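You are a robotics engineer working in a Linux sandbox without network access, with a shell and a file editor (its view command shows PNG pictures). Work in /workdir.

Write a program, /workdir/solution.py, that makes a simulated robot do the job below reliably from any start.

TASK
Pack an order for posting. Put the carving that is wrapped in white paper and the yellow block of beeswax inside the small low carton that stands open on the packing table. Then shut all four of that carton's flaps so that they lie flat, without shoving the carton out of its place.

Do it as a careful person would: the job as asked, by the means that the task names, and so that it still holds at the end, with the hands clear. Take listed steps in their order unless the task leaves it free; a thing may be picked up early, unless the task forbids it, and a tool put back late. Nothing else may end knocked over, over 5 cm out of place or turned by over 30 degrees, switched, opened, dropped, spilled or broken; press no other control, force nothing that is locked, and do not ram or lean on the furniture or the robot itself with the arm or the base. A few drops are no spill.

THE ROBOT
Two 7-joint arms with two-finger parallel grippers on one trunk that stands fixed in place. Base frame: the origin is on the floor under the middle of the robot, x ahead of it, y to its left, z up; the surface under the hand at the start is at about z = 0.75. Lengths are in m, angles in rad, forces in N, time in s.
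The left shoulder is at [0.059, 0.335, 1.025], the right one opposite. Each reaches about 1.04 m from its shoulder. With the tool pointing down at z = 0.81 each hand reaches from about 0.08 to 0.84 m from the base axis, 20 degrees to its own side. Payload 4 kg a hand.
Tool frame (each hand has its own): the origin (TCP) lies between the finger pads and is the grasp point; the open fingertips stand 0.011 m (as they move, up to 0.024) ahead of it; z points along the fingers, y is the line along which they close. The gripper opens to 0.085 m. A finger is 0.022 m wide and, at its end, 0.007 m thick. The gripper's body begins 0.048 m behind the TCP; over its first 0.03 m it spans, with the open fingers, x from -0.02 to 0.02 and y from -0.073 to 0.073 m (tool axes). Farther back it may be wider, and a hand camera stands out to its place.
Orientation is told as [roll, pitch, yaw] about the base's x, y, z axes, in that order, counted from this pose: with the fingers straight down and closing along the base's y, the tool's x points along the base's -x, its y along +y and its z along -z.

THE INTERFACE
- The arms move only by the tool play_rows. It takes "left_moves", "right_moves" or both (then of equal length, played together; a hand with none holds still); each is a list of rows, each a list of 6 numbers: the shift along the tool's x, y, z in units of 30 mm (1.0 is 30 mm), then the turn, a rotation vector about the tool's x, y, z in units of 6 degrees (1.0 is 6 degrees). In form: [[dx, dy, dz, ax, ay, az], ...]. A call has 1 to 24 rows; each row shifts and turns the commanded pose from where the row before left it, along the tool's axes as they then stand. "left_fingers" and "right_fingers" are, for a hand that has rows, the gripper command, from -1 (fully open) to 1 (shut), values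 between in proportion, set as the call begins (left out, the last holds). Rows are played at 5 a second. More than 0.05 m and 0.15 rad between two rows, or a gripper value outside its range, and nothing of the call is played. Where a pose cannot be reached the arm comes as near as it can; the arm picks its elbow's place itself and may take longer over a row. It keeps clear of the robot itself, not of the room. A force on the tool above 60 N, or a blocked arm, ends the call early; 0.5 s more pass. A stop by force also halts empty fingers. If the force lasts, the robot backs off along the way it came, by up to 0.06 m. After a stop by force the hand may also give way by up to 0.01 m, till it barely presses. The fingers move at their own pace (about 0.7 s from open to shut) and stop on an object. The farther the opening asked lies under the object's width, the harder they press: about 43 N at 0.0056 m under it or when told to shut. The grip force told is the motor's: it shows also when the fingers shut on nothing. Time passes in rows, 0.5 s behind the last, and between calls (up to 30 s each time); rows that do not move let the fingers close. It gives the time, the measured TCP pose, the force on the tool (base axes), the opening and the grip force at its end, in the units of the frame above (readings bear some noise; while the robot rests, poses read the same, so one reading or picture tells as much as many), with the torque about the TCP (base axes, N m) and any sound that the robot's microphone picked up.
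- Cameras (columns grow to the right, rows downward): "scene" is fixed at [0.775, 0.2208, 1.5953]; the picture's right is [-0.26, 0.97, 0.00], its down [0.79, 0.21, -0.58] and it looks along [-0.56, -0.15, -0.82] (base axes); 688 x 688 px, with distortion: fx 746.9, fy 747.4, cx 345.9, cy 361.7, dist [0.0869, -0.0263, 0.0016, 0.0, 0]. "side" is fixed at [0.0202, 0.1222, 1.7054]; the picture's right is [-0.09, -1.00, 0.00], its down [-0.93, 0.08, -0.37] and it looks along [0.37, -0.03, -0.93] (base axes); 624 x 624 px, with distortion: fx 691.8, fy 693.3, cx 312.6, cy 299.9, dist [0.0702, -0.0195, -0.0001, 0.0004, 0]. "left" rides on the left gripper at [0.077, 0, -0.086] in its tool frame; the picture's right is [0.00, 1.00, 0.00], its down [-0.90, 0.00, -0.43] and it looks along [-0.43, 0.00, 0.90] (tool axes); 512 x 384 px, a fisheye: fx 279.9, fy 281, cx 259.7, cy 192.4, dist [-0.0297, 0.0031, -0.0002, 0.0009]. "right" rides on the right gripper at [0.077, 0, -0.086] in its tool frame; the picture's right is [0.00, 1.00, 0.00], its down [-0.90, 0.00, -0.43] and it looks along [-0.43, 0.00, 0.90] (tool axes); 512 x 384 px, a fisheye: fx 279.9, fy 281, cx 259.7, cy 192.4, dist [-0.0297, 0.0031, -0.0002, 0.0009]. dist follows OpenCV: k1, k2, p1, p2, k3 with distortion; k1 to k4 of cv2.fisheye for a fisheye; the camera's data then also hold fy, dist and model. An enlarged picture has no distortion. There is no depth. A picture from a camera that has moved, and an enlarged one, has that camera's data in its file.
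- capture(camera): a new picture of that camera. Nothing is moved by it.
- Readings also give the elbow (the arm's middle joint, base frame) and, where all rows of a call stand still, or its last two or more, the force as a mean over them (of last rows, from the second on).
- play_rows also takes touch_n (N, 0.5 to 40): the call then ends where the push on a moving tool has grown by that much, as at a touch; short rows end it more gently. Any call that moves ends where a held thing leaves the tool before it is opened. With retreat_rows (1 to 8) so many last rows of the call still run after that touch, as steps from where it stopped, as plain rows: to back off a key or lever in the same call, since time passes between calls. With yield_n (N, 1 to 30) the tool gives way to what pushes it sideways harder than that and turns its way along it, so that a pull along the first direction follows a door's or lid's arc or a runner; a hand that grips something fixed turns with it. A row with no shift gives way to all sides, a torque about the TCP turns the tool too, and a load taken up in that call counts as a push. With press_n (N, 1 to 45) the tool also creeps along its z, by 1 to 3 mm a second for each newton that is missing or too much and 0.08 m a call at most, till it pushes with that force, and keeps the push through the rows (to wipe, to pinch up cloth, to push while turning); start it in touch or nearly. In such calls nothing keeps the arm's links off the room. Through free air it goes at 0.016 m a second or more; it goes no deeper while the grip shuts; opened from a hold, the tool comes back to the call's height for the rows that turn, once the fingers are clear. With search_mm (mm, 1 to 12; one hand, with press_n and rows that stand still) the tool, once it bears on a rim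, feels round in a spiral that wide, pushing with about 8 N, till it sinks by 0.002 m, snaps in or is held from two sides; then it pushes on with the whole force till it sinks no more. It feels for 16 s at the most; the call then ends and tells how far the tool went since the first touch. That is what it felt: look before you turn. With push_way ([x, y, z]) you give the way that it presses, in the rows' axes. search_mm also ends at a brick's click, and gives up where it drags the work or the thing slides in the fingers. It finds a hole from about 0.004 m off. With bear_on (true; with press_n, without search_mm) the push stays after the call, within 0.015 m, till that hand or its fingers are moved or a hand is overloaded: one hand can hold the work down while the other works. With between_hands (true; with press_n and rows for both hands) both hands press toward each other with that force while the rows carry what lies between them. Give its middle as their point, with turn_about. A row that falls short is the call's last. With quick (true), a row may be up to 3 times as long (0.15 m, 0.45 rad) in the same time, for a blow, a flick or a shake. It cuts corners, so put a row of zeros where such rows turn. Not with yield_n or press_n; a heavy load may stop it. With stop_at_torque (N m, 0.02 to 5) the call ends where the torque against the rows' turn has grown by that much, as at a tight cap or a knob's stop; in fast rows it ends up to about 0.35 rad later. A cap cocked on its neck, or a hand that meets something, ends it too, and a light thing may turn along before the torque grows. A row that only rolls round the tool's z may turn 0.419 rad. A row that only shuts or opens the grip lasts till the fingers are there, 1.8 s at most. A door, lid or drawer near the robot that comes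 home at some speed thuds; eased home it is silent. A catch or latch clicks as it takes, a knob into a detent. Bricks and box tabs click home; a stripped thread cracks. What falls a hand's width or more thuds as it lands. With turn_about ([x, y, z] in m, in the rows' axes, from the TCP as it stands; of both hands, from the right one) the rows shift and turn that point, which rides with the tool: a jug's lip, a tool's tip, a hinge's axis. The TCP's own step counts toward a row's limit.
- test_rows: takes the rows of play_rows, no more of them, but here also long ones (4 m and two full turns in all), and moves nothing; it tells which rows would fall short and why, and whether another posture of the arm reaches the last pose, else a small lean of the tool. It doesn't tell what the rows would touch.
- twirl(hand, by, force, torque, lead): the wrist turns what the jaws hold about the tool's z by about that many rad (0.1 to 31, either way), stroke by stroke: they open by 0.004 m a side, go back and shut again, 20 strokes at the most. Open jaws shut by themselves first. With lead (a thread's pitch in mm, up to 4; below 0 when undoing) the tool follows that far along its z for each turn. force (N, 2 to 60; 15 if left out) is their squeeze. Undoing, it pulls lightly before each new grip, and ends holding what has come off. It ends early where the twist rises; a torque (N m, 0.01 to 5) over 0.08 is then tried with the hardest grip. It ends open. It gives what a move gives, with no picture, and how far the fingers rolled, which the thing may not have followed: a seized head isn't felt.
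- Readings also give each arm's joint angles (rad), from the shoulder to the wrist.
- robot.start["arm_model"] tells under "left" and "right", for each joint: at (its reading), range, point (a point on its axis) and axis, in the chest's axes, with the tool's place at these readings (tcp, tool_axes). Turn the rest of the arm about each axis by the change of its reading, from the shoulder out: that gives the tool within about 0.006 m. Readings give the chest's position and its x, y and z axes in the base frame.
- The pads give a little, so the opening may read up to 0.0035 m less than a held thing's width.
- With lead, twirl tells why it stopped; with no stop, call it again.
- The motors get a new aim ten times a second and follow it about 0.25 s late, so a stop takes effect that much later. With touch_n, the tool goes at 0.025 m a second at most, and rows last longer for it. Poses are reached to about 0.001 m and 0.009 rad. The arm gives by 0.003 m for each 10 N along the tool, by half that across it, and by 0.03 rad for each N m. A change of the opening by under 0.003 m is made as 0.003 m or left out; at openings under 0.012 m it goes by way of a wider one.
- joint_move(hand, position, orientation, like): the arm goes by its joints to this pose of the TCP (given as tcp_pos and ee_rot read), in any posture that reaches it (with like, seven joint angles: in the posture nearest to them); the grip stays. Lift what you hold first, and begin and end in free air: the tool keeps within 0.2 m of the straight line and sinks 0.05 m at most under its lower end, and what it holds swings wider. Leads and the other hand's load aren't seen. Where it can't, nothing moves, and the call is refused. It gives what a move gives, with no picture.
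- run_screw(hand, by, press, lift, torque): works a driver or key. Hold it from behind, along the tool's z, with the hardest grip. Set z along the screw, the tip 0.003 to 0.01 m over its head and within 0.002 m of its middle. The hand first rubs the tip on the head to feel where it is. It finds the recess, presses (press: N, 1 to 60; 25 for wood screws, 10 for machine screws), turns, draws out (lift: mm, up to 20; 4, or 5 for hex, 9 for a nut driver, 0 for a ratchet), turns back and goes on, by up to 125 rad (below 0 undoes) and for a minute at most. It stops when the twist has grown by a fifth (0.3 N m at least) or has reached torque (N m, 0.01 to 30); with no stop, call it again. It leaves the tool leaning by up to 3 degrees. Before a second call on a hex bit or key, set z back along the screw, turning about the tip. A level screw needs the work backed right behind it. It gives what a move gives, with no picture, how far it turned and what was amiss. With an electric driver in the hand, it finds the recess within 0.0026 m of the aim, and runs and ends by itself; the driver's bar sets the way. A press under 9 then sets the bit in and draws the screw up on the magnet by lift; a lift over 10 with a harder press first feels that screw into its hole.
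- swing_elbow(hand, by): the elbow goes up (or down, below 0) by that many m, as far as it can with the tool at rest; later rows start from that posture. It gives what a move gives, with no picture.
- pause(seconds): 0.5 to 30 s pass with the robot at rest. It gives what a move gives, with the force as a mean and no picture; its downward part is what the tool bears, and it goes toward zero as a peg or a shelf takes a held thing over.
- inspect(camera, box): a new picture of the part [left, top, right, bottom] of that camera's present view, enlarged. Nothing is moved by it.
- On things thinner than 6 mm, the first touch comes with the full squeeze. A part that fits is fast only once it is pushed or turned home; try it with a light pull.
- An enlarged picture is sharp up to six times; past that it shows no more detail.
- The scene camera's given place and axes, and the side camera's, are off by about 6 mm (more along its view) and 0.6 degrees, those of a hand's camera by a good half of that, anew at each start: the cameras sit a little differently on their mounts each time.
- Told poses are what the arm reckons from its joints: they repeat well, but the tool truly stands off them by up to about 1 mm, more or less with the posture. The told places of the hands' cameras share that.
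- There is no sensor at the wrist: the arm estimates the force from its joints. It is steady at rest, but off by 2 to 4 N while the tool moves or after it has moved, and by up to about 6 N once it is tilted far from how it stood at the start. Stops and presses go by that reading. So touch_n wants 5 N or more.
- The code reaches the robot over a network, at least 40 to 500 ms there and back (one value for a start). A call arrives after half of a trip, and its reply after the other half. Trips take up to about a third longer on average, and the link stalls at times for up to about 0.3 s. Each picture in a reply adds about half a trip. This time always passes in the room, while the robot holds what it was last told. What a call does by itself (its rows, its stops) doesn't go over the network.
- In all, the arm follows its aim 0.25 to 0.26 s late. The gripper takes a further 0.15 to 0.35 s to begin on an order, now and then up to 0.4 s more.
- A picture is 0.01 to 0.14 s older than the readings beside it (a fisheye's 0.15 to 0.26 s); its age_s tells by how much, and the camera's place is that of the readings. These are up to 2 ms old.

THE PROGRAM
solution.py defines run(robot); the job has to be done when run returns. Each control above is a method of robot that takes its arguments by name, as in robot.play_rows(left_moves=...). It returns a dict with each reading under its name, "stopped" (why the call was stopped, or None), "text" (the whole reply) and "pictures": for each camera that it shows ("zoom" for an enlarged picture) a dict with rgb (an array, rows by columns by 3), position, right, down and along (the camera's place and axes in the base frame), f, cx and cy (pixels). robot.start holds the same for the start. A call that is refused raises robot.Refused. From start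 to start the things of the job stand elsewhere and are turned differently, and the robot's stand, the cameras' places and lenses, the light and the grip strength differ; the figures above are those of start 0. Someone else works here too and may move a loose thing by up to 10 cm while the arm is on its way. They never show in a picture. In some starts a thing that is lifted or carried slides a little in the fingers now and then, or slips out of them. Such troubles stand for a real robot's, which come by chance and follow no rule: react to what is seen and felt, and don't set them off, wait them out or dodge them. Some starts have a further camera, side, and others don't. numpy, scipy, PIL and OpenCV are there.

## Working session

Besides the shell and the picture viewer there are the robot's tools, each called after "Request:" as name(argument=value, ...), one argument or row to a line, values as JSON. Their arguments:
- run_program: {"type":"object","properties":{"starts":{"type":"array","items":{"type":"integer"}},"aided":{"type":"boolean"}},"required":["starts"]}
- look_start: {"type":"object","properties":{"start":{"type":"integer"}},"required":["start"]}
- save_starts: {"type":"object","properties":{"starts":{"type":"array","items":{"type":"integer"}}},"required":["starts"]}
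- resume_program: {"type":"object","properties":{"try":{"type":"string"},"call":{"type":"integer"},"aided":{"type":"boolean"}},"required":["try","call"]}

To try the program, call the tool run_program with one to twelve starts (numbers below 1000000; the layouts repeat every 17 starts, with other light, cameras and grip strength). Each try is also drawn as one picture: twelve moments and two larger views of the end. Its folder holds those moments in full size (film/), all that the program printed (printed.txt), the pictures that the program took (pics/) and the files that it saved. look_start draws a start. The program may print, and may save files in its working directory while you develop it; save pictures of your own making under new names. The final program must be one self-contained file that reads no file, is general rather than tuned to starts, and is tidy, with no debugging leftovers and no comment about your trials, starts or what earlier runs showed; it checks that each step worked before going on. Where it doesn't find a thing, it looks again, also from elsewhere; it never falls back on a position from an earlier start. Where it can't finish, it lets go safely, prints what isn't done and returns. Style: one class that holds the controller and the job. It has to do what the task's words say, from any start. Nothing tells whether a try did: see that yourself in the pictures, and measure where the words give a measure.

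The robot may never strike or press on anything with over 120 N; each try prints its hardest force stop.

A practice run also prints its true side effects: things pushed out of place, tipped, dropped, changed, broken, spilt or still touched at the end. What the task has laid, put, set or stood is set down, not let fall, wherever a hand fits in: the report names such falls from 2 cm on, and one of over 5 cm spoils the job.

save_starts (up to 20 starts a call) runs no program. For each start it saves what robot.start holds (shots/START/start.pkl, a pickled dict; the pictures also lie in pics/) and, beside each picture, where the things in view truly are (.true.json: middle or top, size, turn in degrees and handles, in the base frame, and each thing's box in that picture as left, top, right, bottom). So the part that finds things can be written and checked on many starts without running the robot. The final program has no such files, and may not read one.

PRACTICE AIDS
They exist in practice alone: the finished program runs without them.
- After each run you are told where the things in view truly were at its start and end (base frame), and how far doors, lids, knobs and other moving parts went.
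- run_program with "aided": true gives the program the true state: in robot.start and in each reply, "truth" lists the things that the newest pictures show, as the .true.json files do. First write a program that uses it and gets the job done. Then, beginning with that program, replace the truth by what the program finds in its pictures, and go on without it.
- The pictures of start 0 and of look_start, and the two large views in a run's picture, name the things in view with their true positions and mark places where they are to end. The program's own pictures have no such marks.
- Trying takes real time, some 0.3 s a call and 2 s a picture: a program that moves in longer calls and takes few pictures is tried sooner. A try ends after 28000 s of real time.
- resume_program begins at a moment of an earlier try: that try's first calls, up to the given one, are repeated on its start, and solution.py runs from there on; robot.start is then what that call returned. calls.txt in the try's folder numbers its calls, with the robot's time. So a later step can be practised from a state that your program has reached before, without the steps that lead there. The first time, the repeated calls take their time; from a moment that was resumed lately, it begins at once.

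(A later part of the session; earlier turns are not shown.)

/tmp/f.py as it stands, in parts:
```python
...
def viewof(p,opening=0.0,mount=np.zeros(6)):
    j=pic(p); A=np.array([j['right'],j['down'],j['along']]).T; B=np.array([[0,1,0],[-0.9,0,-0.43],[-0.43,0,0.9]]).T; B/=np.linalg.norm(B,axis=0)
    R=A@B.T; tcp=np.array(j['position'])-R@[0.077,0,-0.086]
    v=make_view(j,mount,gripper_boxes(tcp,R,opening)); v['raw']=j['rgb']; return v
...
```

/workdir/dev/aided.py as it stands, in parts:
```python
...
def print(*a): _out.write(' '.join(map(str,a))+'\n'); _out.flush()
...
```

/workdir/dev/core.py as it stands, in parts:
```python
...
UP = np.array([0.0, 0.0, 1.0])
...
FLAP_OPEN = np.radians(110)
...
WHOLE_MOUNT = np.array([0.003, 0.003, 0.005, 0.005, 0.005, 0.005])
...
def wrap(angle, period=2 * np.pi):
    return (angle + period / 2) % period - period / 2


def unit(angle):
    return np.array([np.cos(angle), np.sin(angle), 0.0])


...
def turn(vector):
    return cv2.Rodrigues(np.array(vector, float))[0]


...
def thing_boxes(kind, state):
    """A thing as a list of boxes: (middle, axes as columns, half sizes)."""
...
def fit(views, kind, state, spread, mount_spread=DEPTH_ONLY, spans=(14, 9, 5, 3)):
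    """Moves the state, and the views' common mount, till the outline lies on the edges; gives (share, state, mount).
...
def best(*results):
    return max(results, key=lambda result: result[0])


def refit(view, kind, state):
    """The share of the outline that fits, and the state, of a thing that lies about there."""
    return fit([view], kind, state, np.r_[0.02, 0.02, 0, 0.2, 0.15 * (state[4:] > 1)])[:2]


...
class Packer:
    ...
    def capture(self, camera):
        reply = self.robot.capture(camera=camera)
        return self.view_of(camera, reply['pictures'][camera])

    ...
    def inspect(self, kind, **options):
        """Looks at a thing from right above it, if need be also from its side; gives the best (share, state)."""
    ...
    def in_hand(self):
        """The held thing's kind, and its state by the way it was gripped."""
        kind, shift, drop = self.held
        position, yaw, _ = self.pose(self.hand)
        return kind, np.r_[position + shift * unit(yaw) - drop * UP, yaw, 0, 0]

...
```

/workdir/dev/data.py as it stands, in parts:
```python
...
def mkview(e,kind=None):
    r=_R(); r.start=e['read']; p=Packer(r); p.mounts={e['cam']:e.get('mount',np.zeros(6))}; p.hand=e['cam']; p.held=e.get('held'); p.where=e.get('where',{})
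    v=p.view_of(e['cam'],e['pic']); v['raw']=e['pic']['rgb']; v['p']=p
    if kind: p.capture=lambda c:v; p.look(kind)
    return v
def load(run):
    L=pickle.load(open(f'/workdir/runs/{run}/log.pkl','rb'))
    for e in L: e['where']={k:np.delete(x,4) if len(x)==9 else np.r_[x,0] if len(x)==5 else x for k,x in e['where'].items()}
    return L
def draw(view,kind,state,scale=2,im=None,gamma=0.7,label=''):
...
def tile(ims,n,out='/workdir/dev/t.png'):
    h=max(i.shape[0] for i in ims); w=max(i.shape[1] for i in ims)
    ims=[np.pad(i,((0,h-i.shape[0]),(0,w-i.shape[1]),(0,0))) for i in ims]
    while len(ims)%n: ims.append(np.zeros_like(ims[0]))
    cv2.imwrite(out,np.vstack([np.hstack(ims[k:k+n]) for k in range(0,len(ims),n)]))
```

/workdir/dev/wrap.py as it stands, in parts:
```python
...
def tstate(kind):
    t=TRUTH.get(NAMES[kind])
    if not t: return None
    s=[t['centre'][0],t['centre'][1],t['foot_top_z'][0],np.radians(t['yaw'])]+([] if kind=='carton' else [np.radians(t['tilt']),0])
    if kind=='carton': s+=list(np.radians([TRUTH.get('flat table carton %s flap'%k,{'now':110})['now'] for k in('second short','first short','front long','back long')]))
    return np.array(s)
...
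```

```bash
cd /workdir && cat dev/wrap.py dev/brief.py; ls runs/028_start223 runs/028_start223/pics; cat runs/028_start223/printed.txt; sed -n 1,140p runs/028_start223/calls.txt | cut -c1-200
```

```text
import pickle, time, traceback
exec(open('/workdir/dev/core.py').read())
NAMES={'wax':'beeswax block','parcel':'carving wrapped in paper','carton':'flat table carton'}
_out=open('notes.txt','w'); LOG=[]; TRUTH={}
np.set_printoptions(precision=1,suppress=True,linewidth=170)
def note(*a): _out.write(' '.join(map(str,a))+'\n'); _out.flush()
def tstate(kind):
    t=TRUTH.get(NAMES[kind])
    if not t: return None
    s=[t['centre'][0],t['centre'][1],t['foot_top_z'][0],np.radians(t['yaw'])]+([] if kind=='carton' else [np.radians(t['tilt']),0])
    if kind=='carton': s+=list(np.radians([TRUTH.get('flat table carton %s flap'%k,{'now':110})['now'] for k in('second short','first short','front long','back long')]))
    return np.array(s)
def err(kind,s):
    t=tstate(kind)
    if t is None: return str(np.round(s,3).tolist())
    return f'err {(s-t)[:3]*1000} {np.degrees(wrap(s[3]-t[3],np.pi)):.1f} tilt {np.degrees(t[4])*(kind!='carton'):.0f}'+(f' flaps {np.degrees(s[4:]).round()} true {np.degrees(t[4:])}' if kind=='carton' else '')
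class Proxy:
    def __init__(s,r): s.r=r; s.start=r.start; s.Refused=r.Refused; s.n=0; s.t=0; s.see(r.start)
    def see(s,o):
        for t in o.get('truth') or []:
            if 'top' not in t: TRUTH[t['name']]=t
        s.t=o.get('t',s.t)
    def __getattr__(s,n):
        def f(**k):
            o=getattr(s.r,n)(**k); s.n+=1; s.see(o); return o
        return f
class Dev(Packer):
    depth=0
    def say(s,*a): note('%3d %5.1f'%(s.robot.n,s.robot.t),' '*s.depth,*a)
    def view_of(s,camera,picture):
        v=Packer.view_of(s,camera,picture)
        LOG.append(dict(tag=s.stack[-1] if s.stack else 'start',cam=camera,pic=picture,truth=dict(TRUTH),read={k:x for k,x in s.reading.items() if k not in('pictures','truth','text','arm_model')},mount=v['mount'],where={k:x.copy() for k,x in s.where.items()},held=s.held))
        v['n']=len(LOG)-1; return v
    def move(s,points,*a,**k):
        ok=Packer.move(s,points,*a,**k)
        if not ok: s.say('MOVE short',np.round(points[-1],3).tolist(),(s.pose(s.hand)[0]-points[-1])*1000,str(s.reading['stopped'])[:40],s.reading[s.hand+'_force'],'' if s.reading['stopped'] else (s.reading[s.hand+'_joint angles'],[l for l in s.reading['text'].split('\n') if not l.startswith(('t:','left_','right_','chest','left joints','right joints'))]))
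        return ok
    stack=[]
def traced(name,extra=None):
    def f(s,*a,**k):
        s.stack.append(name+''.join('_'+x for x in a if isinstance(x,str))); s.depth+=1
        try: r=getattr(Packer,name)(s,*a,**k)
        finally: s.depth-=1; s.stack.pop()
        s.say(name,[x for x in a if isinstance(x,(str,int))],s.hand,'->',r,extra(s,*a) if extra else ''); return r
    setattr(Dev,name,f)
traced('recognise',lambda s,k,v:f"#{v['n']} share {match(v,k,s.where[k]):.2f} {err(k,s.where[k])}")
traced('measure_carton',lambda s:f"{err('carton',s.where['carton'])} mount {s.mounts.get(s.hand,np.zeros(6))*1000}")
traced('measure_grip',lambda s,v:f"#{v['n']} held {np.array(s.held[1:])*1000} {err(*s.in_hand())} carton {match(v,'carton',s.where['carton']):.2f} {err('carton',s.where['carton'])}")
traced('pick',lambda s,k:f"{s.held} w {s.opening()} q {s.reading[s.hand+'_joint angles']}")
traced('fold',lambda s,n:f"h {(s.pose(s.hand)[0]-s.by_flap(n,-0.036,0))[2]*1000:.1f}")
traced('make_room',lambda s:np.array(s.wax_in_carton()[1:])*1000)
traced('flaps_seen_up',lambda s,a:err('carton',s.where['carton']))
traced('shut_flaps',lambda s:err('carton',s.where['carton']))
for n in('locate','choose_grasp','put_in','set_down','set_aside'): traced(n)
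traced('drag',lambda s,k,t:f'to {np.round(t[:2],3).tolist()} now {np.round(s.where[k][:2],3).tolist()}')
def run(robot):
    d=Dev(Proxy(robot))
    try: JOB(d)
    except Exception: print(traceback.format_exc()[-700:])
    finally: pickle.dump(LOG,open('log.pkl','wb'))
def JOB(d): d.run()
import sys,re
for d in sys.argv[1:]:
    t=open(d+'/notes.txt').read().split('\n'); out=[]
    for l in t:
        m=re.search(r"recognise \['(\w)\w+'\] \w+ -> ([\d.]+) #(\d+) share ([\d.]+) err \[(.*?)\] (\S+)",l)
        if m:
            e=[float(x) for x in m[5].split()]; out.append(f"{m[1]}{'' if float(m[2])>0.8 else '!'+m[3]}:{m[4][1:] if m[4]<'1' else '1'}/{(e[0]**2+e[1]**2)**.5:.0f}")
        elif 'MOVE' in l: out.append('<'+re.sub(r'\s+',' ',l)[:95]+'>') if 'hand): the force' not in l else out.append('T')
        elif ' fold ' in l: out.append('f'+l.split('h ')[-1]+('' if 'True' in l else '!'))
        elif ' pick ' in l: out.append('PICK'+('' if '-> True' in l else '!')+' q1='+re.search(r'q \[(.*?),',l)[1][:5])
        elif 'make_room' in l: out.append('room'+re.sub(r'\s+',' ',l.split('None')[-1]))
        elif 'measure_grip' in l: out.append('grip'+re.sub(r'\s+',' ',re.search(r'err \[.*?\]',l)[0][3:]))
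        elif '====' in l: out=[l[11:]+chr(10)]
        elif 'flaps_seen_up' in l: out.append('up'+re.search(r'-> (\[.*?\])',l)[1]+re.sub(r'\s+',' ',re.search(r'err (\[.*?\])',l)[1]))
        elif re.search('set_aside|drag|free_spot',l): out.append(l.split()[2])
    print(d[5:],' '.join(out))
runs/028_start223:
calls.txt
film
film.png
pics
printed.txt
solution.py

runs/028_start223/pics:
000_left.json
000_left.png
000_right.json
000_right.png
000_scene.json
000_scene.png
000_side.json
000_side.png
005_left.json
005_left.png
006_right.json
006_right.png
009_right.json
009_right.png
012_right.json
012_right.png
016_left.json
016_left.png
019_left.json
019_left.png
021_left.json
021_left.png
027_left.json
027_left.png
033_left.json
033_left.png
050_left.json
050_left.png
052_left.json
052_left.png
058_left.json
058_left.png
064_left.json
064_left.png
079_left.json
079_left.png
082_left.json
082_left.png
087_left.json
087_left.png
093_left.json
093_left.png
100_left.json
100_left.png
110_left.json
110_left.png
114_right.json
114_right.png
116_right.json
116_right.png
121_right.json
121_right.png
127_right.json
127_right.png
134_right.json
134_right.png
137_right.json
137_right.png
151_right.json
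151_right.png
165_right.json
165_right.png
The beeswax and the carving are in the carton, and its four flaps are shut.
1 8.5 s joint_move
2 16.6 s joint_move
3 16.8 s capture
4 17.2 s capture
5 26.3 s play_rows
6 26.5 s capture
7 32.2 s play_rows
8 32.5 s capture
9 36.4 s play_rows
10 40.4 s play_rows
11 40.6 s capture
12 46.3 s play_rows
13 46.5 s capture
14 50.5 s play_rows
15 50.8 s capture
16 52.3 s play_rows
17 53.4 s play_rows
18 58.5 s play_rows
19 58.8 s capture
20 62.4 s play_rows
21 64.5 s play_rows
22 66.6 s play_rows
23 69.5 s play_rows
24 69.8 s capture
25 71.1 s play_rows
26 75.3 s play_rows
27 76.5 s play_rows
28 78.2 s play_rows
29 79.3 s play_rows
30 80.9 s play_rows
31 83.8 s play_rows
32 91.5 s play_rows
33 93.2 s play_rows
34 95.2 s play_rows
35 98.1 s play_rows
36 98.3 s capture
37 101.8 s play_rows
38 102.1 s capture
39 103.6 s play_rows
40 104.7 s play_rows
41 109.9 s play_rows
42 110.1 s capture
43 113.7 s play_rows
44 115.8 s play_rows
45 117.8 s play_rows
46 120.7 s play_rows
47 121.0 s capture
48 122.5 s play_rows
49 126.7 s play_rows
50 127.8 s play_rows
51 129.5 s play_rows
52 130.7 s play_rows
53 132.2 s play_rows
54 135.5 s play_rows
55 143.3 s play_rows
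56 144.7 s play_rows
57 146.6 s play_rows
58 149.6 s play_rows
59 149.8 s capture
60 153.1 s play_rows
61 153.4 s capture
62 154.9 s play_rows
63 156.1 s play_rows
64 161.2 s play_rows
65 161.4 s capture
66 165.1 s play_rows
67 167.1 s play_rows
68 169.1 s play_rows
69 172.2 s play_rows
70 172.5 s capture
71 173.8 s play_rows
72 180.0 s play_rows
73 181.4 s play_rows
74 183.3 s play_rows
75 184.4 s play_rows
76 184.7 s capture
77 186.4 s play_rows
78 187.7 s play_rows
79 189.2 s play_rows
80 192.9 s play_rows
81 195.7 s play_rows
82 196.8 s play_rows
83 198.7 s play_rows
84 200.1 s play_rows
85 200.3 s capture
86 205.1 s play_rows
87 208.8 s play_rows
88 209.1 s capture
89 213.0 s play_rows
90 213.2 s capture
91 214.9 s play_rows
92 216.1 s play_rows
93 221.2 s play_rows
94 221.5 s capture
95 224.8 s play_rows
96 226.8 s play_rows
97 228.6 s play_rows
98 232.3 s play_rows
99 232.6 s capture
100 233.9 s play_rows
101 239.3 s play_rows
102 240.7 s play_rows
103 242.4 s play_rows
104 243.6 s play_rows
105 243.8 s capture
106 245.5 s play_rows
107 246.8 s play_rows
108 247.1 s capture
109 249.1 s play_rows
110 253.0 s play_rows
111 257.7 s play_rows
112 259.5 s play_rows
113 261.1 s play_rows
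114 263.2 s play_rows
115 267.1 s play_rows
116 271.8 s play_rows
117 273.6 s play_rows
118 275.1 s play_rows
119 276.7 s play_rows
120 276.9 s capture
121 279.7 s play_rows
122 284.6 s play_rows
123 290.6 s play_rows
124 292.5 s play_rows
125 294.0 s play_rows
126 295.8 s play_rows
127 300.8 s play_rows
128 306.9 s play_rows
129 308.5 s play_rows
130 310.0 s play_rows
131 311.4 s play_rows
132 311.7 s capture
133 316.3 s play_rows
```

```bash
cd /workdir && echo "exec(open('/workdir/dev/wrap.py').read())" > solution.py
```

```text
(no output)
```

Request:
run_program(
  starts=[223],
  aided=true,
)

```text
start 223: the program ran to its end; ended at 213 s after 87 calls; force stops 0; side effects: none; picture: runs/029_start223/film.png
truly, at the start (base frame, m): carving wrapped in paper middle [0.521, -0.233, 0.766], turned -91.0 degrees; flat table carton top [0.37, -0.005, 0.753], turned -22.0 degrees; beeswax block middle [0.442, 0.383, 0.762], turned 148.0 degrees; flat table carton first short flap middle [0.274, 0.033, 0.841], turned to 110.0 degrees (shut 0.0, open 110.0); flat table carton second short flap middle [0.466, -0.043, 0.841], turned to 110.0 degrees (shut 0.0, open 110.0); flat table carton front long flap middle [0.349, -0.059, 0.846], turned to 110.0 degrees (shut 0.0, open 110.0); flat table carton back long flap middle [0.391, 0.049, 0.846], turned to 110.0 degrees (shut 0.0, open 110.0); tall table carton first short flap middle [0.62, 0.337, 0.894], turned to -0.0 degrees (shut 0.0, open 110.0); flat table carton middle [0.37, -0.005, 0.783], turned -22.0 degrees; tall table carton back long flap middle [0.613, 0.392, 0.899], turned to -0.0 degrees (shut 0.0, open 110.0); tall table carton front long flap middle [0.669,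 0.361, 0.899], turned to -0.0 degrees (shut 0.0, open 110.0); tall table carton second short flap middle [0.662, 0.416, 0.894], turned to -0.0 degrees (shut 0.0, open 110.0); dark red pen middle [0.627, 0.163, 0.757], turned 78.0 degrees; tall table carton middle [0.641, 0.376, 0.821], turned 62.0 degrees; pale pink wrapping sheet middle [0.682, -0.38, 0.755], its own corners [[0.803, -0.449, 0.751], [0.793, -0.292, 0.763], [0.563, -0.311, 0.758], [0.573, -0.465, 0.756]], 100% lying open
truly, at the end (base frame, m): carving wrapped in paper middle [0.395, -0.016, 0.77], turned 159.0 degrees; flat table carton top [0.37, -0.004, 0.753], turned -21.0 degrees; beeswax block middle [0.31, 0.02, 0.766], turned 69.0 degrees; flat table carton first short flap middle [0.304, 0.022, 0.818], turned to -0.0 degrees (shut 0.0, open 110.0); flat table carton second short flap middle [0.437, -0.03, 0.818], turned to -0.0 degrees (shut 0.0, open 110.0); flat table carton front long flap middle [0.361, -0.029, 0.823], turned to -0.0 degrees (shut 0.0, open 110.0); flat table carton back long flap middle [0.38, 0.02, 0.823], turned to -0.0 degrees (shut 0.0, open 110.0); tall table carton back long flap middle [0.613, 0.392, 0.899], turned to -0.0 degrees (shut 0.0, open 110.0); tall table carton first short flap middle [0.62, 0.337, 0.894], turned to -0.0 degrees (shut 0.0, open 110.0); tall table carton front long flap middle [0.669, 0.361, 0.899], turned to -0.0 degrees (shut 0.0, open 110.0); tall table carton middle [0.641, 0.376, 0.821], turned 62.0 degrees
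truly, parts that move: flat table carton first short flap turns from 0 (shut) to 110 (open) degrees: 110 at the start, -0 to 110 on the way, -0 at the end; flat table carton second short flap turns from 0 (shut) to 110 (open) degrees: 110 at the start, -0 to 110 on the way, -0 at the end; flat table carton front long flap turns from 0 (shut) to 110 (open) degrees: 110 at the start, -0 to 154.9 on the way, -0 at the end; flat table carton back long flap turns from 0 (shut) to 110 (open) degrees: 110 at the start, -0 to 142.8 on the way, -0 at the end; tall table carton first short flap turns from 0 (shut) to 110 (open) degrees: -0 at the start, -0 to -0 on the way, -0 at the end; tall table carton back long flap turns from 0 (shut) to 110 (open) degrees: -0 at the start, -0 to -0 on the way, -0 at the end; tall table carton front long flap turns from 0 (shut) to 110 (open) degrees: -0 at the start, -0 to -0 on the way, -0 at the end; tall table carton second short flap turns from 0 (shut) to 110 (open) degrees: -0 at the start, -0 to -0 on the way, -0 at the end
The beeswax and the carving are in the carton, and its four flaps are shut.
```

```bash
cd /workdir && cp dev/core.py solution.py; d=$(ls -d runs/*_start223 | tail -1); echo $d; cut -c1-260 $d/notes.txt
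```

```text
runs/029_start223
  8  31.9   recognise ['carton'] right -> 0.9591225385665894 #7 share 0.67 err [ 1.6 -0.6  0. ] 0.5 tilt 0 flaps [111. 110. 110. 109.] true [110. 110. 110. 110.]
  8  31.9  measure_carton [] right -> None err [-1.8 -0.3  0. ] 0.5 tilt 0 flaps [110. 110. 110. 110.] true [110. 110. 110. 110.] mount [ 2.2  2.3 -4.9 -0.3  0.3 -0.4]
 13  46.0   recognise ['carton'] left -> 0.9619583487510681 #9 share 0.58 err [-0.8 -4.9  0. ] 0.4 tilt 0 flaps [111. 110. 110. 109.] true [110. 110. 110. 110.]
 13  46.0  measure_carton [] left -> None err [ 0.2 -1.   0. ] 0.4 tilt 0 flaps [111. 110. 110. 110.] true [110. 110. 110. 110.] mount [ 1.8  2.2 -4.1 -2.4  0.8 -0. ]
 15  50.2   recognise ['wax'] left -> 1.0 #10 share 1.00 err [ 0.2 -1.5  0. ] -0.7 tilt 0
 15  50.2  locate ['wax'] left -> None 
 15  50.2   choose_grasp ['wax'] left -> (np.float64(0.0), np.float64(2.57153447761867)) 
 19  58.3   recognise ['wax'] left -> 1.0 #11 share 1.00 err [-0.5 -0.3  0. ] -0.4 tilt 0
 22  66.0  pick ['wax'] left -> True ('wax', np.float64(0.0), np.float64(0.026000000000000023)) w 0.05 q [-0.702, 0.394, -0.757, 1.836, 0.312, 1.03, 0.382]
 24  69.0   measure_grip [] left -> None #12 held [-0.3 25.5] err [-0.4 -0.8  0.5] 0.2 tilt 0 carton 0.89 err [ 0.4 -1.   0. ] 0.4 tilt 0 flaps [111. 110. 110. 110.] true [110. 110. 110. 110.]
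 28  80.4   set_down [] left -> None 
 28  80.4  put_in ['wax'] left -> None 
 30  81.5   recognise ['wax'] left -> 0.8545454740524292 #13 share 0.85 err [ 0.9 -1.  -1. ] -0.6 tilt 0
 30  81.5  locate ['wax'] left -> None 
 39  97.0    recognise ['wax'] left -> 0.8691725730895996 #14 share 0.87 err [ 0.6 -1.4 -1. ] -0.1 tilt 0
 39  97.0   locate ['wax'] left -> None 
 39  97.0  make_room [] left -> None [64.7 39.3]
 42 105.6    recognise ['carton'] right -> 0.9657074809074402 #15 share 0.97 err [-1.5 -0.4  0. ] 0.5 tilt 0 flaps [113. 110. 110. 110.] true [110. 110. 110. 110.]
 42 105.6   locate ['carton'] right -> None 
 42 105.6  measure_carton [] right -> None err [-1.5 -0.4  0. ] 0.5 tilt 0 flaps [113. 110. 110. 110.] true [110. 110. 110. 110.] mount [ 2.2  2.3 -4.9 -0.3  0.3 -0.4]
 44 109.9   recognise ['parcel'] right -> 0.9883720874786377 #16 share 0.99 err [-1.8  0.7  0. ] -0.0 tilt 0
 44 109.9  locate ['parcel'] right -> None 
 44 109.9   choose_grasp ['parcel'] right -> (np.float64(0.0), np.float64(4.694593955019018)) 
 48 117.9   recognise ['parcel'] right -> 0.9651162624359131 #17 share 0.97 err [-1.6  1.2  0. ] -0.0 tilt 0
 51 125.2  pick ['parcel'] right -> True ('parcel', np.float64(0.0), np.float64(0.03500000000000003)) w 0.05 q [-0.079, 0.517, -0.443, 1.564, 0.239, 1.117, 1.134]
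 53 128.9   measure_grip [] right -> None #18 held [ 1.6 35.1] err [-1.8  0.5  0.8] -0.2 tilt 0 carton 0.90 err [-1.7 -0.3  0. ] 0.5 tilt 0 flaps [113. 110. 110. 110.] true [110. 110. 110. 110.]
 57 139.3   set_down [] right -> None 
 57 139.3  put_in ['parcel'] right -> None 
 59 140.4   recognise ['parcel'] right -> 0.8372092843055725 #19 share 0.83 err [-1.4 -0.8 -1. ] 0.4 tilt 0
 59 140.4  locate ['parcel'] right -> None 
 62 144.0     recognise ['carton'] right -> 0.8940970301628113 #20 share 0.86 err [-2.5 -0.8  0. ] -0.4 tilt 0 flaps [112. 109. 144. 140.] true [110.  110.  154.7 142.7]
 62 144.0    locate ['carton'] right -> None 
 62 144.0   measure_carton [] right -> None err [-2.5 -0.8  0. ] -0.4 tilt 0 flaps [112. 109. 144. 140.] true [110.  110.  154.7 142.7] mount [ 2.2  2.3 -4.9 -0.3  0.3 -0.4]
 66 156.6    MOVE short [0.302, 0.02, 0.838] [-0.2  0.3  5.7] stopped in row 5 (right hand): the force [-1.5, -1.8, 2.0] 
 66 156.6   fold [0] right -> True h 1.7
 71 170.4    MOVE short [0.433, -0.031, 0.838] [0.5 0.1 5.9] stopped in row 5 (right hand): the force [-0.9, -0.9, 2.1] 
 71 170.4   fold [1] right -> True h 1.9
 74 173.6   flaps_seen_up [0] right -> [2 3] err [-2.1 -0.4  0. ] -0.4 tilt -0 flaps [ -0.  10. 146. 153.] true [ -0.   -0.  154.8 142.8]
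 78 189.0    MOVE short [0.376, 0.014, 0.843] [0.4 0.8 5.4] stopped in row 5 (right hand): the force [0.8, -1.7, 2.3] 
 78 189.0   fold [2] right -> True h 1.4
 83 205.2    MOVE short [0.36, -0.025, 0.843] [ 0.2 -0.4  5.4] stopped in row 5 (right hand): the force [0.6, -1.1, 2.6] 
 83 205.2   fold [3] right -> True h 1.4
 86 208.2   flaps_seen_up [0] right -> [] err [-3.2 -0.5  0. ] -0.3 tilt -0 flaps [-0.  9.  5.  4.] true [-0. -0. -0. -0.]
 86 208.2  shut_flaps [] right -> None err [-3.2 -0.5  0. ] -0.3 tilt -0 flaps [-0.  9.  5.  4.] true [-0. -0. -0. -0.]
```

```bash
cd /workdir && cat > solution.py <<'E'
def run(robot):
    print(robot.start['text'][:1500])
    r = robot.capture(camera='left')
    for t in r.get('truth') or []:
        if 'flat table' in t['name'] or 'wax' in t['name']: print({k:v for k,v in t.items() if k in('name','centre','yaw','tilt','now','foot_top_z')})
    robot.inspect(camera='side', box=[300,200,480,380])
    robot.inspect(camera='scene', box=[150,150,400,400])
E
```

```text
(no output)
```

Request:
resume_program(
  try="028_start223",
  call=26,
  aided=true,
)

```text
start 223: the program ran to its end; ended at 77 s after 3 calls; force stops 0; side effects: wax is still touched; picture: runs/030_start223/film.png
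truly, at the start (base frame, m): carving wrapped in paper middle [0.521, -0.233, 0.766], turned -91.0 degrees; flat table carton top [0.37, -0.005, 0.753], turned -22.0 degrees; beeswax block middle [0.442, 0.383, 0.762], turned 148.0 degrees; flat table carton first short flap middle [0.274, 0.033, 0.841], turned to 110.0 degrees (shut 0.0, open 110.0); flat table carton second short flap middle [0.466, -0.043, 0.841], turned to 110.0 degrees (shut 0.0, open 110.0); flat table carton front long flap middle [0.349, -0.059, 0.846], turned to 110.0 degrees (shut 0.0, open 110.0); flat table carton back long flap middle [0.391, 0.049, 0.846], turned to 110.0 degrees (shut 0.0, open 110.0); tall table carton first short flap middle [0.62, 0.337, 0.894], turned to -0.0 degrees (shut 0.0, open 110.0); flat table carton middle [0.37, -0.005, 0.783], turned -22.0 degrees; tall table carton back long flap middle [0.613, 0.392, 0.899], turned to -0.0 degrees (shut 0.0, open 110.0); tall table carton front long flap middle [0.669, 0.361, 0.899], turned to -0.0 degrees (shut 0.0, open 110.0); tall table carton second short flap middle [0.662, 0.416, 0.894], turned to -0.0 degrees (shut 0.0, open 110.0); dark red pen middle [0.627, 0.163, 0.757], turned 78.0 degrees; tall table carton middle [0.641, 0.376, 0.821], turned 62.0 degrees; pale pink wrapping sheet middle [0.682, -0.38, 0.755], its own corners [[0.803, -0.449, 0.751], [0.793, -0.292, 0.763], [0.563, -0.311, 0.758], [0.573, -0.465, 0.756]], 100% lying open
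truly, at the end (base frame, m): carving wrapped in paper middle [0.521, -0.233, 0.766], turned -91.0 degrees; flat table carton top [0.369, -0.006, 0.753], turned -21.0 degrees; beeswax block middle [0.343, -0.004, 0.827], turned 68.0 degrees; flat table carton first short flap middle [0.273, 0.031, 0.841], turned to 110.0 degrees (shut 0.0, open 110.0); flat table carton second short flap middle [0.466, -0.044, 0.841], turned to 110.0 degrees (shut 0.0, open 110.0); flat table carton front long flap middle [0.348, -0.06, 0.846], turned to 110.0 degrees (shut 0.0, open 110.0); flat table carton back long flap middle [0.391, 0.048, 0.846], turned to 110.1 degrees (shut 0.0, open 110.0); flat table carton middle [0.369, -0.006, 0.783], turned -21.0 degrees; dark red pen middle [0.627, 0.163, 0.757], turned 78.0 degrees; white wrapping sheet middle [0.747, -0.019, 0.751], its own corners [[0.817, -0.258, 0.751], [0.936, 0.145, 0.751], [0.677, 0.221, 0.752], [0.558, -0.182, 0.75]], 100% lying open; white wrapping sheet middle [0.756, -0.028, 0.751], its own corners [[0.836, -0.264, 0.751], [0.938, 0.144, 0.751], [0.676, 0.209, 0.751], [0.574, -0.199, 0.75]], 100% lying open; white wrapping sheet middle [0.765, -0.022, 0.75], its own corners [[0.856, -0.254, 0.75], [0.939, 0.157, 0.75], [0.674, 0.211, 0.75], [0.591, -0.201, 0.75]], 100% lying open; white wrapping sheet middle [0.772, -0.028, 0.75], its own corners [[0.873, -0.256, 0.75], [0.938, 0.159, 0.75], [0.671, 0.201, 0.75], [0.606, -0.214, 0.75]], 100% lying open; tall table carton first short flap middle [0.62, 0.337, 0.894], turned to -0.0 degrees (shut 0.0, open 110.0)
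truly, parts that move: flat table carton first short flap turns from 0 (shut) to 110 (open) degrees: 110 at the start, 110 to 110 on the way, 110 at the end; flat table carton second short flap turns from 0 (shut) to 110 (open) degrees: 110 at the start, 110 to 110 on the way, 110 at the end; flat table carton front long flap turns from 0 (shut) to 110 (open) degrees: 110 at the start, 110 to 110 on the way, 110 at the end; flat table carton back long flap turns from 0 (shut) to 110 (open) degrees: 110 at the start, 110 to 110.1 on the way, 110.1 at the end; tall table carton first short flap turns from 0 (shut) to 110 (open) degrees: -0 at the start, -0 to -0 on the way, -0 at the end; tall table carton back long flap turns from 0 (shut) to 110 (open) degrees: -0 at the start, -0 to -0 on the way, -0 at the end; tall table carton front long flap turns from 0 (shut) to 110 (open) degrees: -0 at the start, -0 to -0 on the way, -0 at the end; tall table carton second short flap turns from 0 (shut) to 110 (open) degrees: -0 at the start, -0 to -0 on the way, -0 at the end
t: 75.3
left_tcp_pos: [0.3427, -0.0038, 0.8406]
left_ee_rot: [0.004, 0.002, 1.194]
left_force: [0.6, -1.3, -0.3]
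left_moment: [0.22, -0.06, 0.14]
left_width: 0.05
left_gripper_force: 32.5
left_joint angles: [0.29, 0.773, -0.918, 1.808, 0.745, 0.949, 0.414]
left_elbow: [0.3411, 0.255, 1.3291]
right_tcp_pos: [0.4202, -0.5496, 1.0998]
right_ee_rot: [0.003, 0.0, 2.592]
right_force: [0.0, -1.1, 1.5]
right_moment: [0.07, 0.01, -0.08]
right_width: 0.0852
right_gripper_force: 0.1
right_joint angles: [-0.237, 0.265, 0.428, 1.395, -0.106, 1.504, 0.108]
right_elbow: [0.1682, -0.362, 1.43]
left joints allow a turn about the tool's z of: [2.967, -5.236]
chest position: [0.0001, 0.0001, 1.0249]
chest axes: [[1.0, 0.0, 0.0], [0.0, 1.0, 0.0], [0.0, 0.0, 1.0]]
stopped in row 3 (left hand): the force on the tool changed by as much as was asked; the commanded pose now lies on the row's line, as far along as the tool got
{'name': 'flat table carton', 'yaw': -21.0}
{'name': 'beeswax block', 'centre': [0.343, -0.004, 0.827], 'yaw': 68.0, 'tilt': 5, 'foot_top_z': [0.811, 0.843]}
{'name': 'flat table carton first short flap', 'centre': [0.273, 0.031, 0.841], 'now': 110.0}
{'name': 'flat table carton second short flap', 'centre': [0.466, -0.044, 0.841], 'now': 110.0}
{'name': 'flat table carton front long flap', 'centre': [0.348, -0.06, 0.846], 'now': 110.0}
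{'name': 'flat table carton back long flap', 'centre': [0.391, 0.048, 0.846], 'now': 110.1}
{'name': 'flat table carton', 'centre': [0.369, -0.006, 0.783], 'yaw': -21.0, 'tilt': 0, 'foot_top_z': [0.75, 0.816]}
```

```bash
cd /workdir && cp dev/core.py solution.py; ls runs | tail -2; ls runs/030*/pics
```

```text
029_start223
030_start223
039_left.json
039_left.png
040_zoom.json
040_zoom.png
041_zoom.json
041_zoom.png
```

```bash
cd /workdir && python3 -c "
from PIL import Image
import glob
fs=['runs/028_start223/pics/033_left.png','runs/030_start223/pics/039_left.png','runs/030_start223/pics/040_zoom.png','runs/028_start223/pics/027_left.png','runs/028_start223/pics/016_left.png','runs/028_start223/pics/019_left.png']
W=Image.new('RGB',(512*3,384*2))
for i,f in enumerate(fs):
    im=Image.open(f).convert('RGB'); im.thumbnail((512,384)); W.paste(im,(512*(i%3),384*(i//3)))
W.save('dev/t.png')"; cat /tmp/f.py; cat dev/data.py
```

```text
exec(open('/workdir/dev/data.py').read())
def pic(p):
    j=json.load(open(p+'.json')); j['rgb']=cv2.imread(p+'.png')[:,:,::-1].copy(); return j
def viewof(p,opening=0.0,mount=np.zeros(6)):
    j=pic(p); A=np.array([j['right'],j['down'],j['along']]).T; B=np.array([[0,1,0],[-0.9,0,-0.43],[-0.43,0,0.9]]).T; B/=np.linalg.norm(B,axis=0)
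    R=A@B.T; tcp=np.array(j['position'])-R@[0.077,0,-0.086]
    v=make_view(j,mount,gripper_boxes(tcp,R,opening)); v['raw']=j['rgb']; return v
if __name__=='__main__':
    c=np.r_[0.425,0.070,0.75,np.radians(-3),np.radians([110,110,150,150])]
    v=viewof('/workdir/runs/021_start102/pics/096_right'); sh,c0,m=fit([v],'carton',c,np.r_[.01,.01,0,.1,[.1]*4],DEPTH_ONLY); print(sh,c0[:4]*1000,np.degrees(c0[4:]),m*1000)
    ims=[draw(v,'carton',c0,1)]
    for n in('111','120'):
        v=viewof(f'/workdir/runs/021_start102/pics/{n}_right'); c=c0.copy(); c[4:6]=0
        r=read_flaps(v,c,95); sh,st,_=fit([v],'carton',r,[0.01,0.01,0,0.1]+[0.3]*4); print(np.degrees(r[4:]),sh,np.degrees(st[4:]))
        for k in (4,5):
            print([ (a,round(match(v,'carton',np.r_[c[:k],np.radians(a),c[k+1:]],0.008)+match(v,'carton',np.r_[c[:k],np.radians(a),c[k+1:]],0.004)/2,2)) for a in (0,95,110,130,150,160,170,180)])
        ims.append(draw(v,'carton',c,1))
    ims=[cv2.resize(i[:330,130:400],None,fx=2,fy=2,interpolation=cv2.INTER_CUBIC) for i in ims]
    tile(ims,3)
import pickle,json,glob,sys
exec(open('/workdir/dev/core.py').read())
np.set_printoptions(precision=2,suppress=True,linewidth=170)
NAMES={'wax':'beeswax block','parcel':'carving wrapped in paper','carton':'flat table carton'}
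def tstate(T,kind):
    t=T[NAMES[kind]]
    s=[t['centre'][0],t['centre'][1],t['foot_top_z'][0],np.radians(t['yaw'])]+([] if kind=='carton' else [0,0])
    if kind=='carton': s+=list(np.radians([T.get('flat table carton %s flap'%k,{'now':110})['now'] for k in('second short','first short','front long','back long')]))
    return np.array(s)
class _R: pass
def mkview(e,kind=None):
    r=_R(); r.start=e['read']; p=Packer(r); p.mounts={e['cam']:e.get('mount',np.zeros(6))}; p.hand=e['cam']; p.held=e.get('held'); p.where=e.get('where',{})
    v=p.view_of(e['cam'],e['pic']); v['raw']=e['pic']['rgb']; v['p']=p
    if kind: p.capture=lambda c:v; p.look(kind)
    return v
def load(run):
    L=pickle.load(open(f'/workdir/runs/{run}/log.pkl','rb'))
    for e in L: e['where']={k:np.delete(x,4) if len(x)==9 else np.r_[x,0] if len(x)==5 else x for k,x in e['where'].items()}
    return L
def draw(view,kind,state,scale=2,im=None,gamma=0.7,label=''):
    if im is None: im=cv2.resize(((view['raw'][:,:,::-1]/255.)**gamma*255).astype(np.uint8),None,fx=scale,fy=scale,interpolation=cv2.INTER_CUBIC)
    e=find_edges(view,kind,state,4)
    if e is not None:
        for t,n,g,w in zip(e['targets'],e['normals'],e['gaps'],e['trust']):
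            q=(t-n*g+0.5)*scale-0.5
            cv2.circle(im,(int(q[0]*16),int(q[1]*16)),20,(0,255,0) if w>0.5 and abs(g)<2 else (0,0,255),-1,cv2.LINE_AA,4)
    cv2.putText(im,f'{label} {match(view,kind,state):.2f}',(5,18),0,0.6,(255,0,0),2)
    return im
def tile(ims,n,out='/workdir/dev/t.png'):
    h=max(i.shape[0] for i in ims); w=max(i.shape[1] for i in ims)
    ims=[np.pad(i,((0,h-i.shape[0]),(0,w-i.shape[1]),(0,0))) for i in ims]
    while len(ims)%n: ims.append(np.zeros_like(ims[0]))
    cv2.imwrite(out,np.vstack([np.hstack(ims[k:k+n]) for k in range(0,len(ims),n)]))
```

View /workdir/dev/t.png

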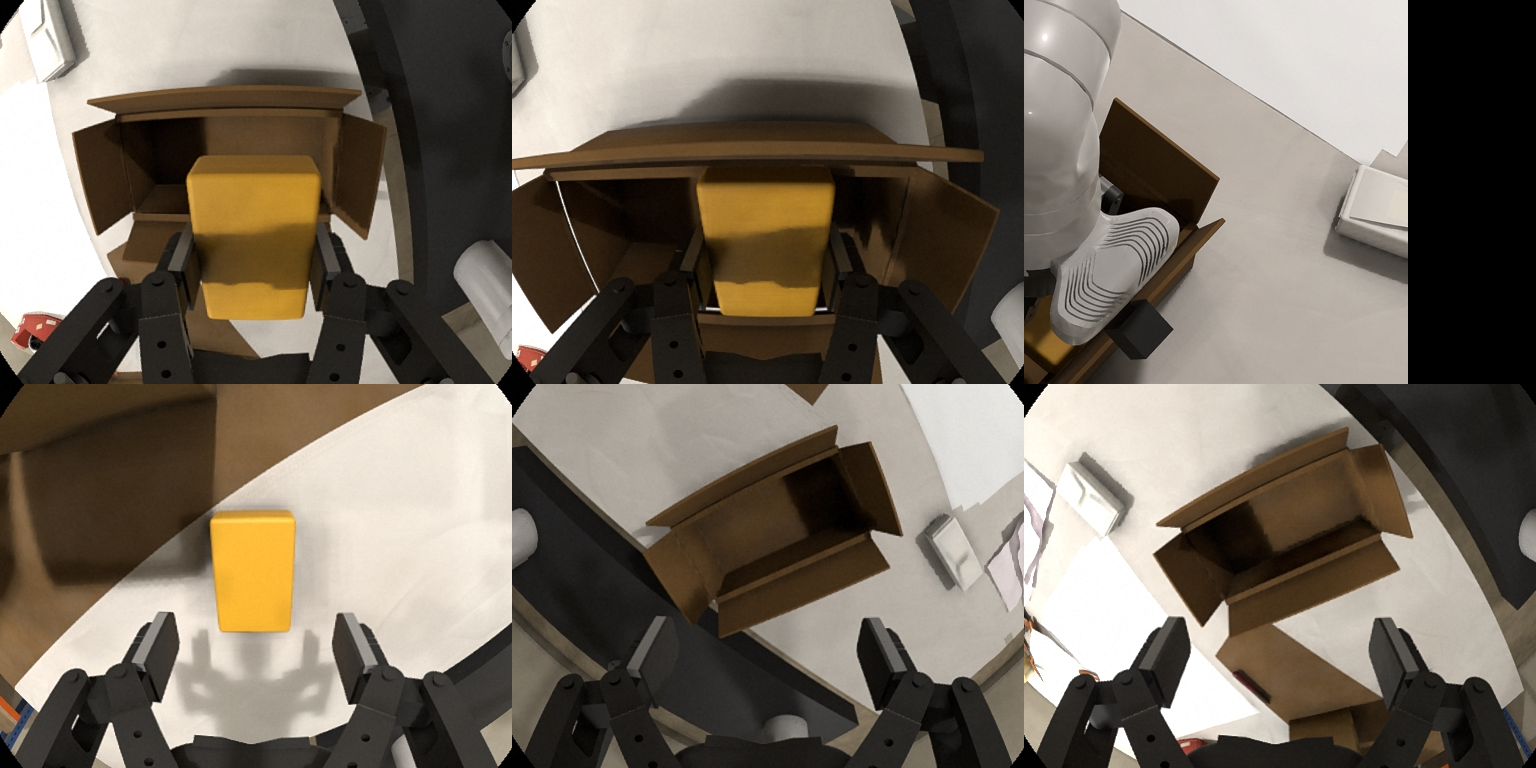

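```bash
cd /workdir && cat > /tmp/g.py <<'E'
exec(open('/tmp/f.py').read().split("if __name__")[0])
R='/workdir/runs/028_start223/pics/'
true=np.r_[0.370,-0.005,0.75,np.radians(-22),[FLAP_OPEN]*4]
def show(tag,s,sh): print(tag,round(sh,2),((s[:3]-true[:3])@turn(true[3]*UP)*1000),np.degrees(wrap(s[3]-true[3],np.pi)).round(1),np.degrees(s[4:]).round())
vs=[viewof(R+n,0.085) for n in('016_left','019_left')]
sh,c=refit(vs[-1],'carton',true); show('rec',c,sh)
sh,c,m=fit(vs,'carton',np.r_[c[:4],[FLAP_OPEN]*4],np.r_[.02,.02,0,.2,[.03]*4],WHOLE_MOUNT); show('meas',c,sh); print(m*1000)
ims=[]
for n in('033','064','093'):
    v=viewof(R+n+'_left',0.05,m)
    j=v; A=v['axes']; B=np.array([[0,1,0],[-0.9,0,-0.43],[-0.43,0,0.9]]).T; B/=np.linalg.norm(B,axis=0); Rm=A@B.T; tcp=v['eye']-Rm@[0.077,0,-0.086]
    yaw=np.arctan2(-Rm[1,0],-Rm[0,0]); st=np.r_[tcp-0.026*UP,yaw,0,0]
    print(n,'tcp rel',(tcp-true[:3])@turn(true[3]*UP)*1000,np.degrees(yaw))
    v2=dict(v,blockers=v['blockers']+[(a,b,h+0.008) for a,b,h in thing_boxes('wax',st)])
    sh,c2=refit(v2,'carton',c); show(' carton',c2,sh); ims.append(draw(v2,'carton',c2,1))
    sh,s,_=fit([v],'wax',st,[0.006,0.006,0.006,0.02,0.05,0],np.zeros(6),(24,14,9,5,3)); print(' grip',sh,(s[:3]-tcp)@turn(yaw*UP)*1000,np.degrees(s[3:]-st[3:])); ims.append(draw(v,'wax',s,1))
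tile(ims[::2]+ims[1::2],3)
E
python3 /tmp/g.py
```

```text
rec 0.96 [ 0.97 -4.78  0.  ] 0.4 [111. 111. 110. 110.]
meas 0.96 [ 0.52 -0.86  0.  ] 0.4 [111. 111. 110. 110.]
[ 1.81  2.17 -4.06 -2.53  0.81 -0.05]
033 tcp rel [-25.46  -1.96 195.21] 68.54778405857903
 carton 0.98 [ 0.89 -0.5   0.  ] 0.4 [112. 112. 110. 110.]
 grip 0.6348231434822083 [  8.52  -0.49 -25.93] [ 0.06 -0.33  0.  ]
064 tcp rel [-25.8   -3.94 195.27] 68.77552934739953
 carton 0.98 [ 0.73 -1.94  0.  ] 0.7 [112. 112. 110. 110.]
 grip 0.6285714507102966 [  9.12  -0.56 -25.85] [ 0.05 -0.2   0.  ]
093 tcp rel [-26.45  -5.36 194.62] 68.70278020521367
 carton 0.99 [ 0.91 -3.24  0.  ] 0.7 [112. 112. 110. 110.]
 grip 0.9142857193946838 [  0.53  -0.52 -25.76] [-0.01 -0.36  0.  ]
```

View /workdir/dev/t.png

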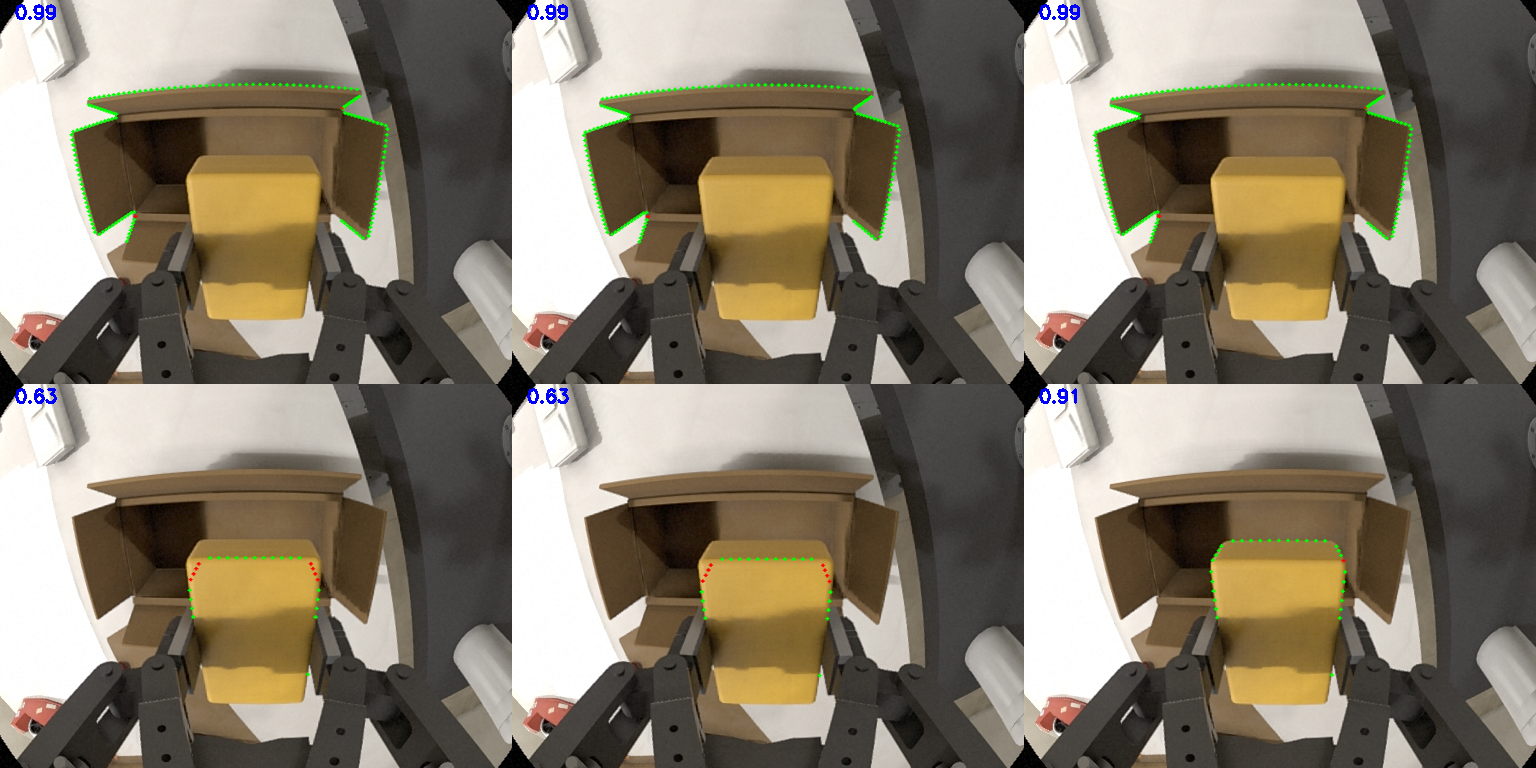

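```bash
cd /workdir && cat > /tmp/h.py <<'E'
exec(open('/tmp/f.py').read().split("if __name__")[0])
import os
SP=[0.006, 0.006, 0.006, 0.02, 0.05, 0]
def old(v,kind,st): return fit([v],kind,st,SP,np.zeros(6),(24,14,9,5,3))
def new(v,kind,st): return best(*[fit([v],kind,st,SP,np.zeros(6),sp) for sp in ((9,5,3),(24,14,9,5,3))])
def new2(v,kind,st): return best(*[fit([v],kind,st+np.r_[d*unit(st[3]),0,0,0],SP,np.zeros(6),(9,5,3)) for d in (0,-0.006,0.006,-0.012,0.012)])
rows=[]
for p in sorted(glob.glob('/workdir/runs/*/log.pkl')):
    try: L=load(p.split('/')[-2])
    except Exception as ex: continue
    for e in L:
        if not e['tag'].startswith('put_in') or not e.get('held') or len(e['held'])!=3: continue
        try:
            v=mkview(e); kind,st=v['p'].in_hand(); t=tstate(e['truth'],kind)
        except Exception as ex: continue
        u=unit(st[3]); o=[]
        for f in(old,new,new2):
            sh,s,_=f(v,kind,st); o+=[sh,(s[:3]-t[:3])@u*1000]
        rows.append((p.split('/')[-2],kind,(t[:3]-st[:3])@u*1000,o))
print(len(rows))
for r in rows:
    if max(abs(x) for x in r[3][1::2])>2.2 or abs(r[2])>3 or min(r[3][::2])<0.78: print(r[0],r[1],'slid %.1f'%r[2],np.array(r[3]))
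R='/workdir/runs/028_start223/pics/'; m=np.array([1.81,2.17,-4.06,-2.53,0.81,-0.05])/1000
for n in('033','064','093'):
    v=viewof(R+n+'_left',0.05,m)
    A=v['axes']; B=np.array([[0,1,0],[-0.9,0,-0.43],[-0.43,0,0.9]]).T; B/=np.linalg.norm(B,axis=0); Rm=A@B.T; tcp=v['eye']-Rm@[0.077,0,-0.086]
    yaw=np.arctan2(-Rm[1,0],-Rm[0,0]); st=np.r_[tcp-0.026*UP,yaw,0,0]
    print([(round(r[0],2),round((r[1][:3]-tcp)@unit(yaw)*1000,1)) for r in [f(v,'wax',st) for f in(old,new,new2)]])
E
timeout 550 python3 /tmp/h.py
```

```text
113
008_start8 parcel slid -3.4 [ 1.   -2.37  1.   -2.37  1.   -2.43]
009_start8 parcel slid 0.2 [ 0.93 -2.48  0.93 -2.48  0.93 -2.48]
011_start16 parcel slid 0.5 [ 0.96 -2.28  0.96 -2.29  0.96 -2.29]
011_start23 parcel slid -1.1 [ 0.97 -2.27  0.97 -2.27  0.97 -2.27]
011_start29 parcel slid -1.8 [ 0.82  3.68  0.82  3.68  1.   -0.75]
013_start46 wax slid 2.5 [ 0.89 -3.02  0.89 -3.02  0.89 -3.05]
013_start46 parcel slid 0.6 [ 0.98 -4.12  0.98 -4.12  0.98 -4.13]
016_start32 parcel slid -0.8 [ 0.8   4.05  0.96 -1.17  0.96 -1.17]
018_start16 parcel slid 0.5 [ 1.   -2.42  1.   -2.42  1.   -2.42]
018_start16 parcel slid -0.2 [ 1.   -2.3   1.   -2.31  1.   -2.31]
019_start16 parcel slid -0.0 [ 1.   -2.32  1.   -2.33  1.   -2.33]
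019_start16 parcel slid -0.6 [ 1.   -2.38  1.   -2.39  1.   -2.39]
019_start16 parcel slid 0.2 [ 0.98 -2.49  0.98 -2.49  0.98 -2.49]
019_start16 parcel slid 0.3 [ 0.98 -2.4   0.98 -2.4   0.98 -2.4 ]
022_start102 parcel slid 3.0 [0.96 0.06 0.96 0.06 0.96 0.06]
024_start4 wax slid 2.7 [ 0.89 -2.77  0.89 -2.76  0.89 -2.76]
025_start4 wax slid 3.1 [ 0.89 -3.26  0.89 -3.27  0.89 -3.27]
026_start14 parcel slid 3.1 [ 1.   -2.16  1.   -2.16  1.   -2.16]
026_start153 wax slid 2.1 [ 0.94 -3.02  0.94 -3.02  0.91 -3.08]
026_start153 parcel slid 3.1 [1.   0.09 1.   0.09 1.   0.1 ]
[(0.64, np.float64(8.5)), (0.91, np.float64(-0.1)), (0.91, np.float64(-0.1))]
[(0.63, np.float64(9.1)), (0.89, np.float64(0.1)), (0.89, np.float64(0.1))]
[(0.91, np.float64(0.5)), (0.91, np.float64(0.6)), (0.91, np.float64(0.6))]
```

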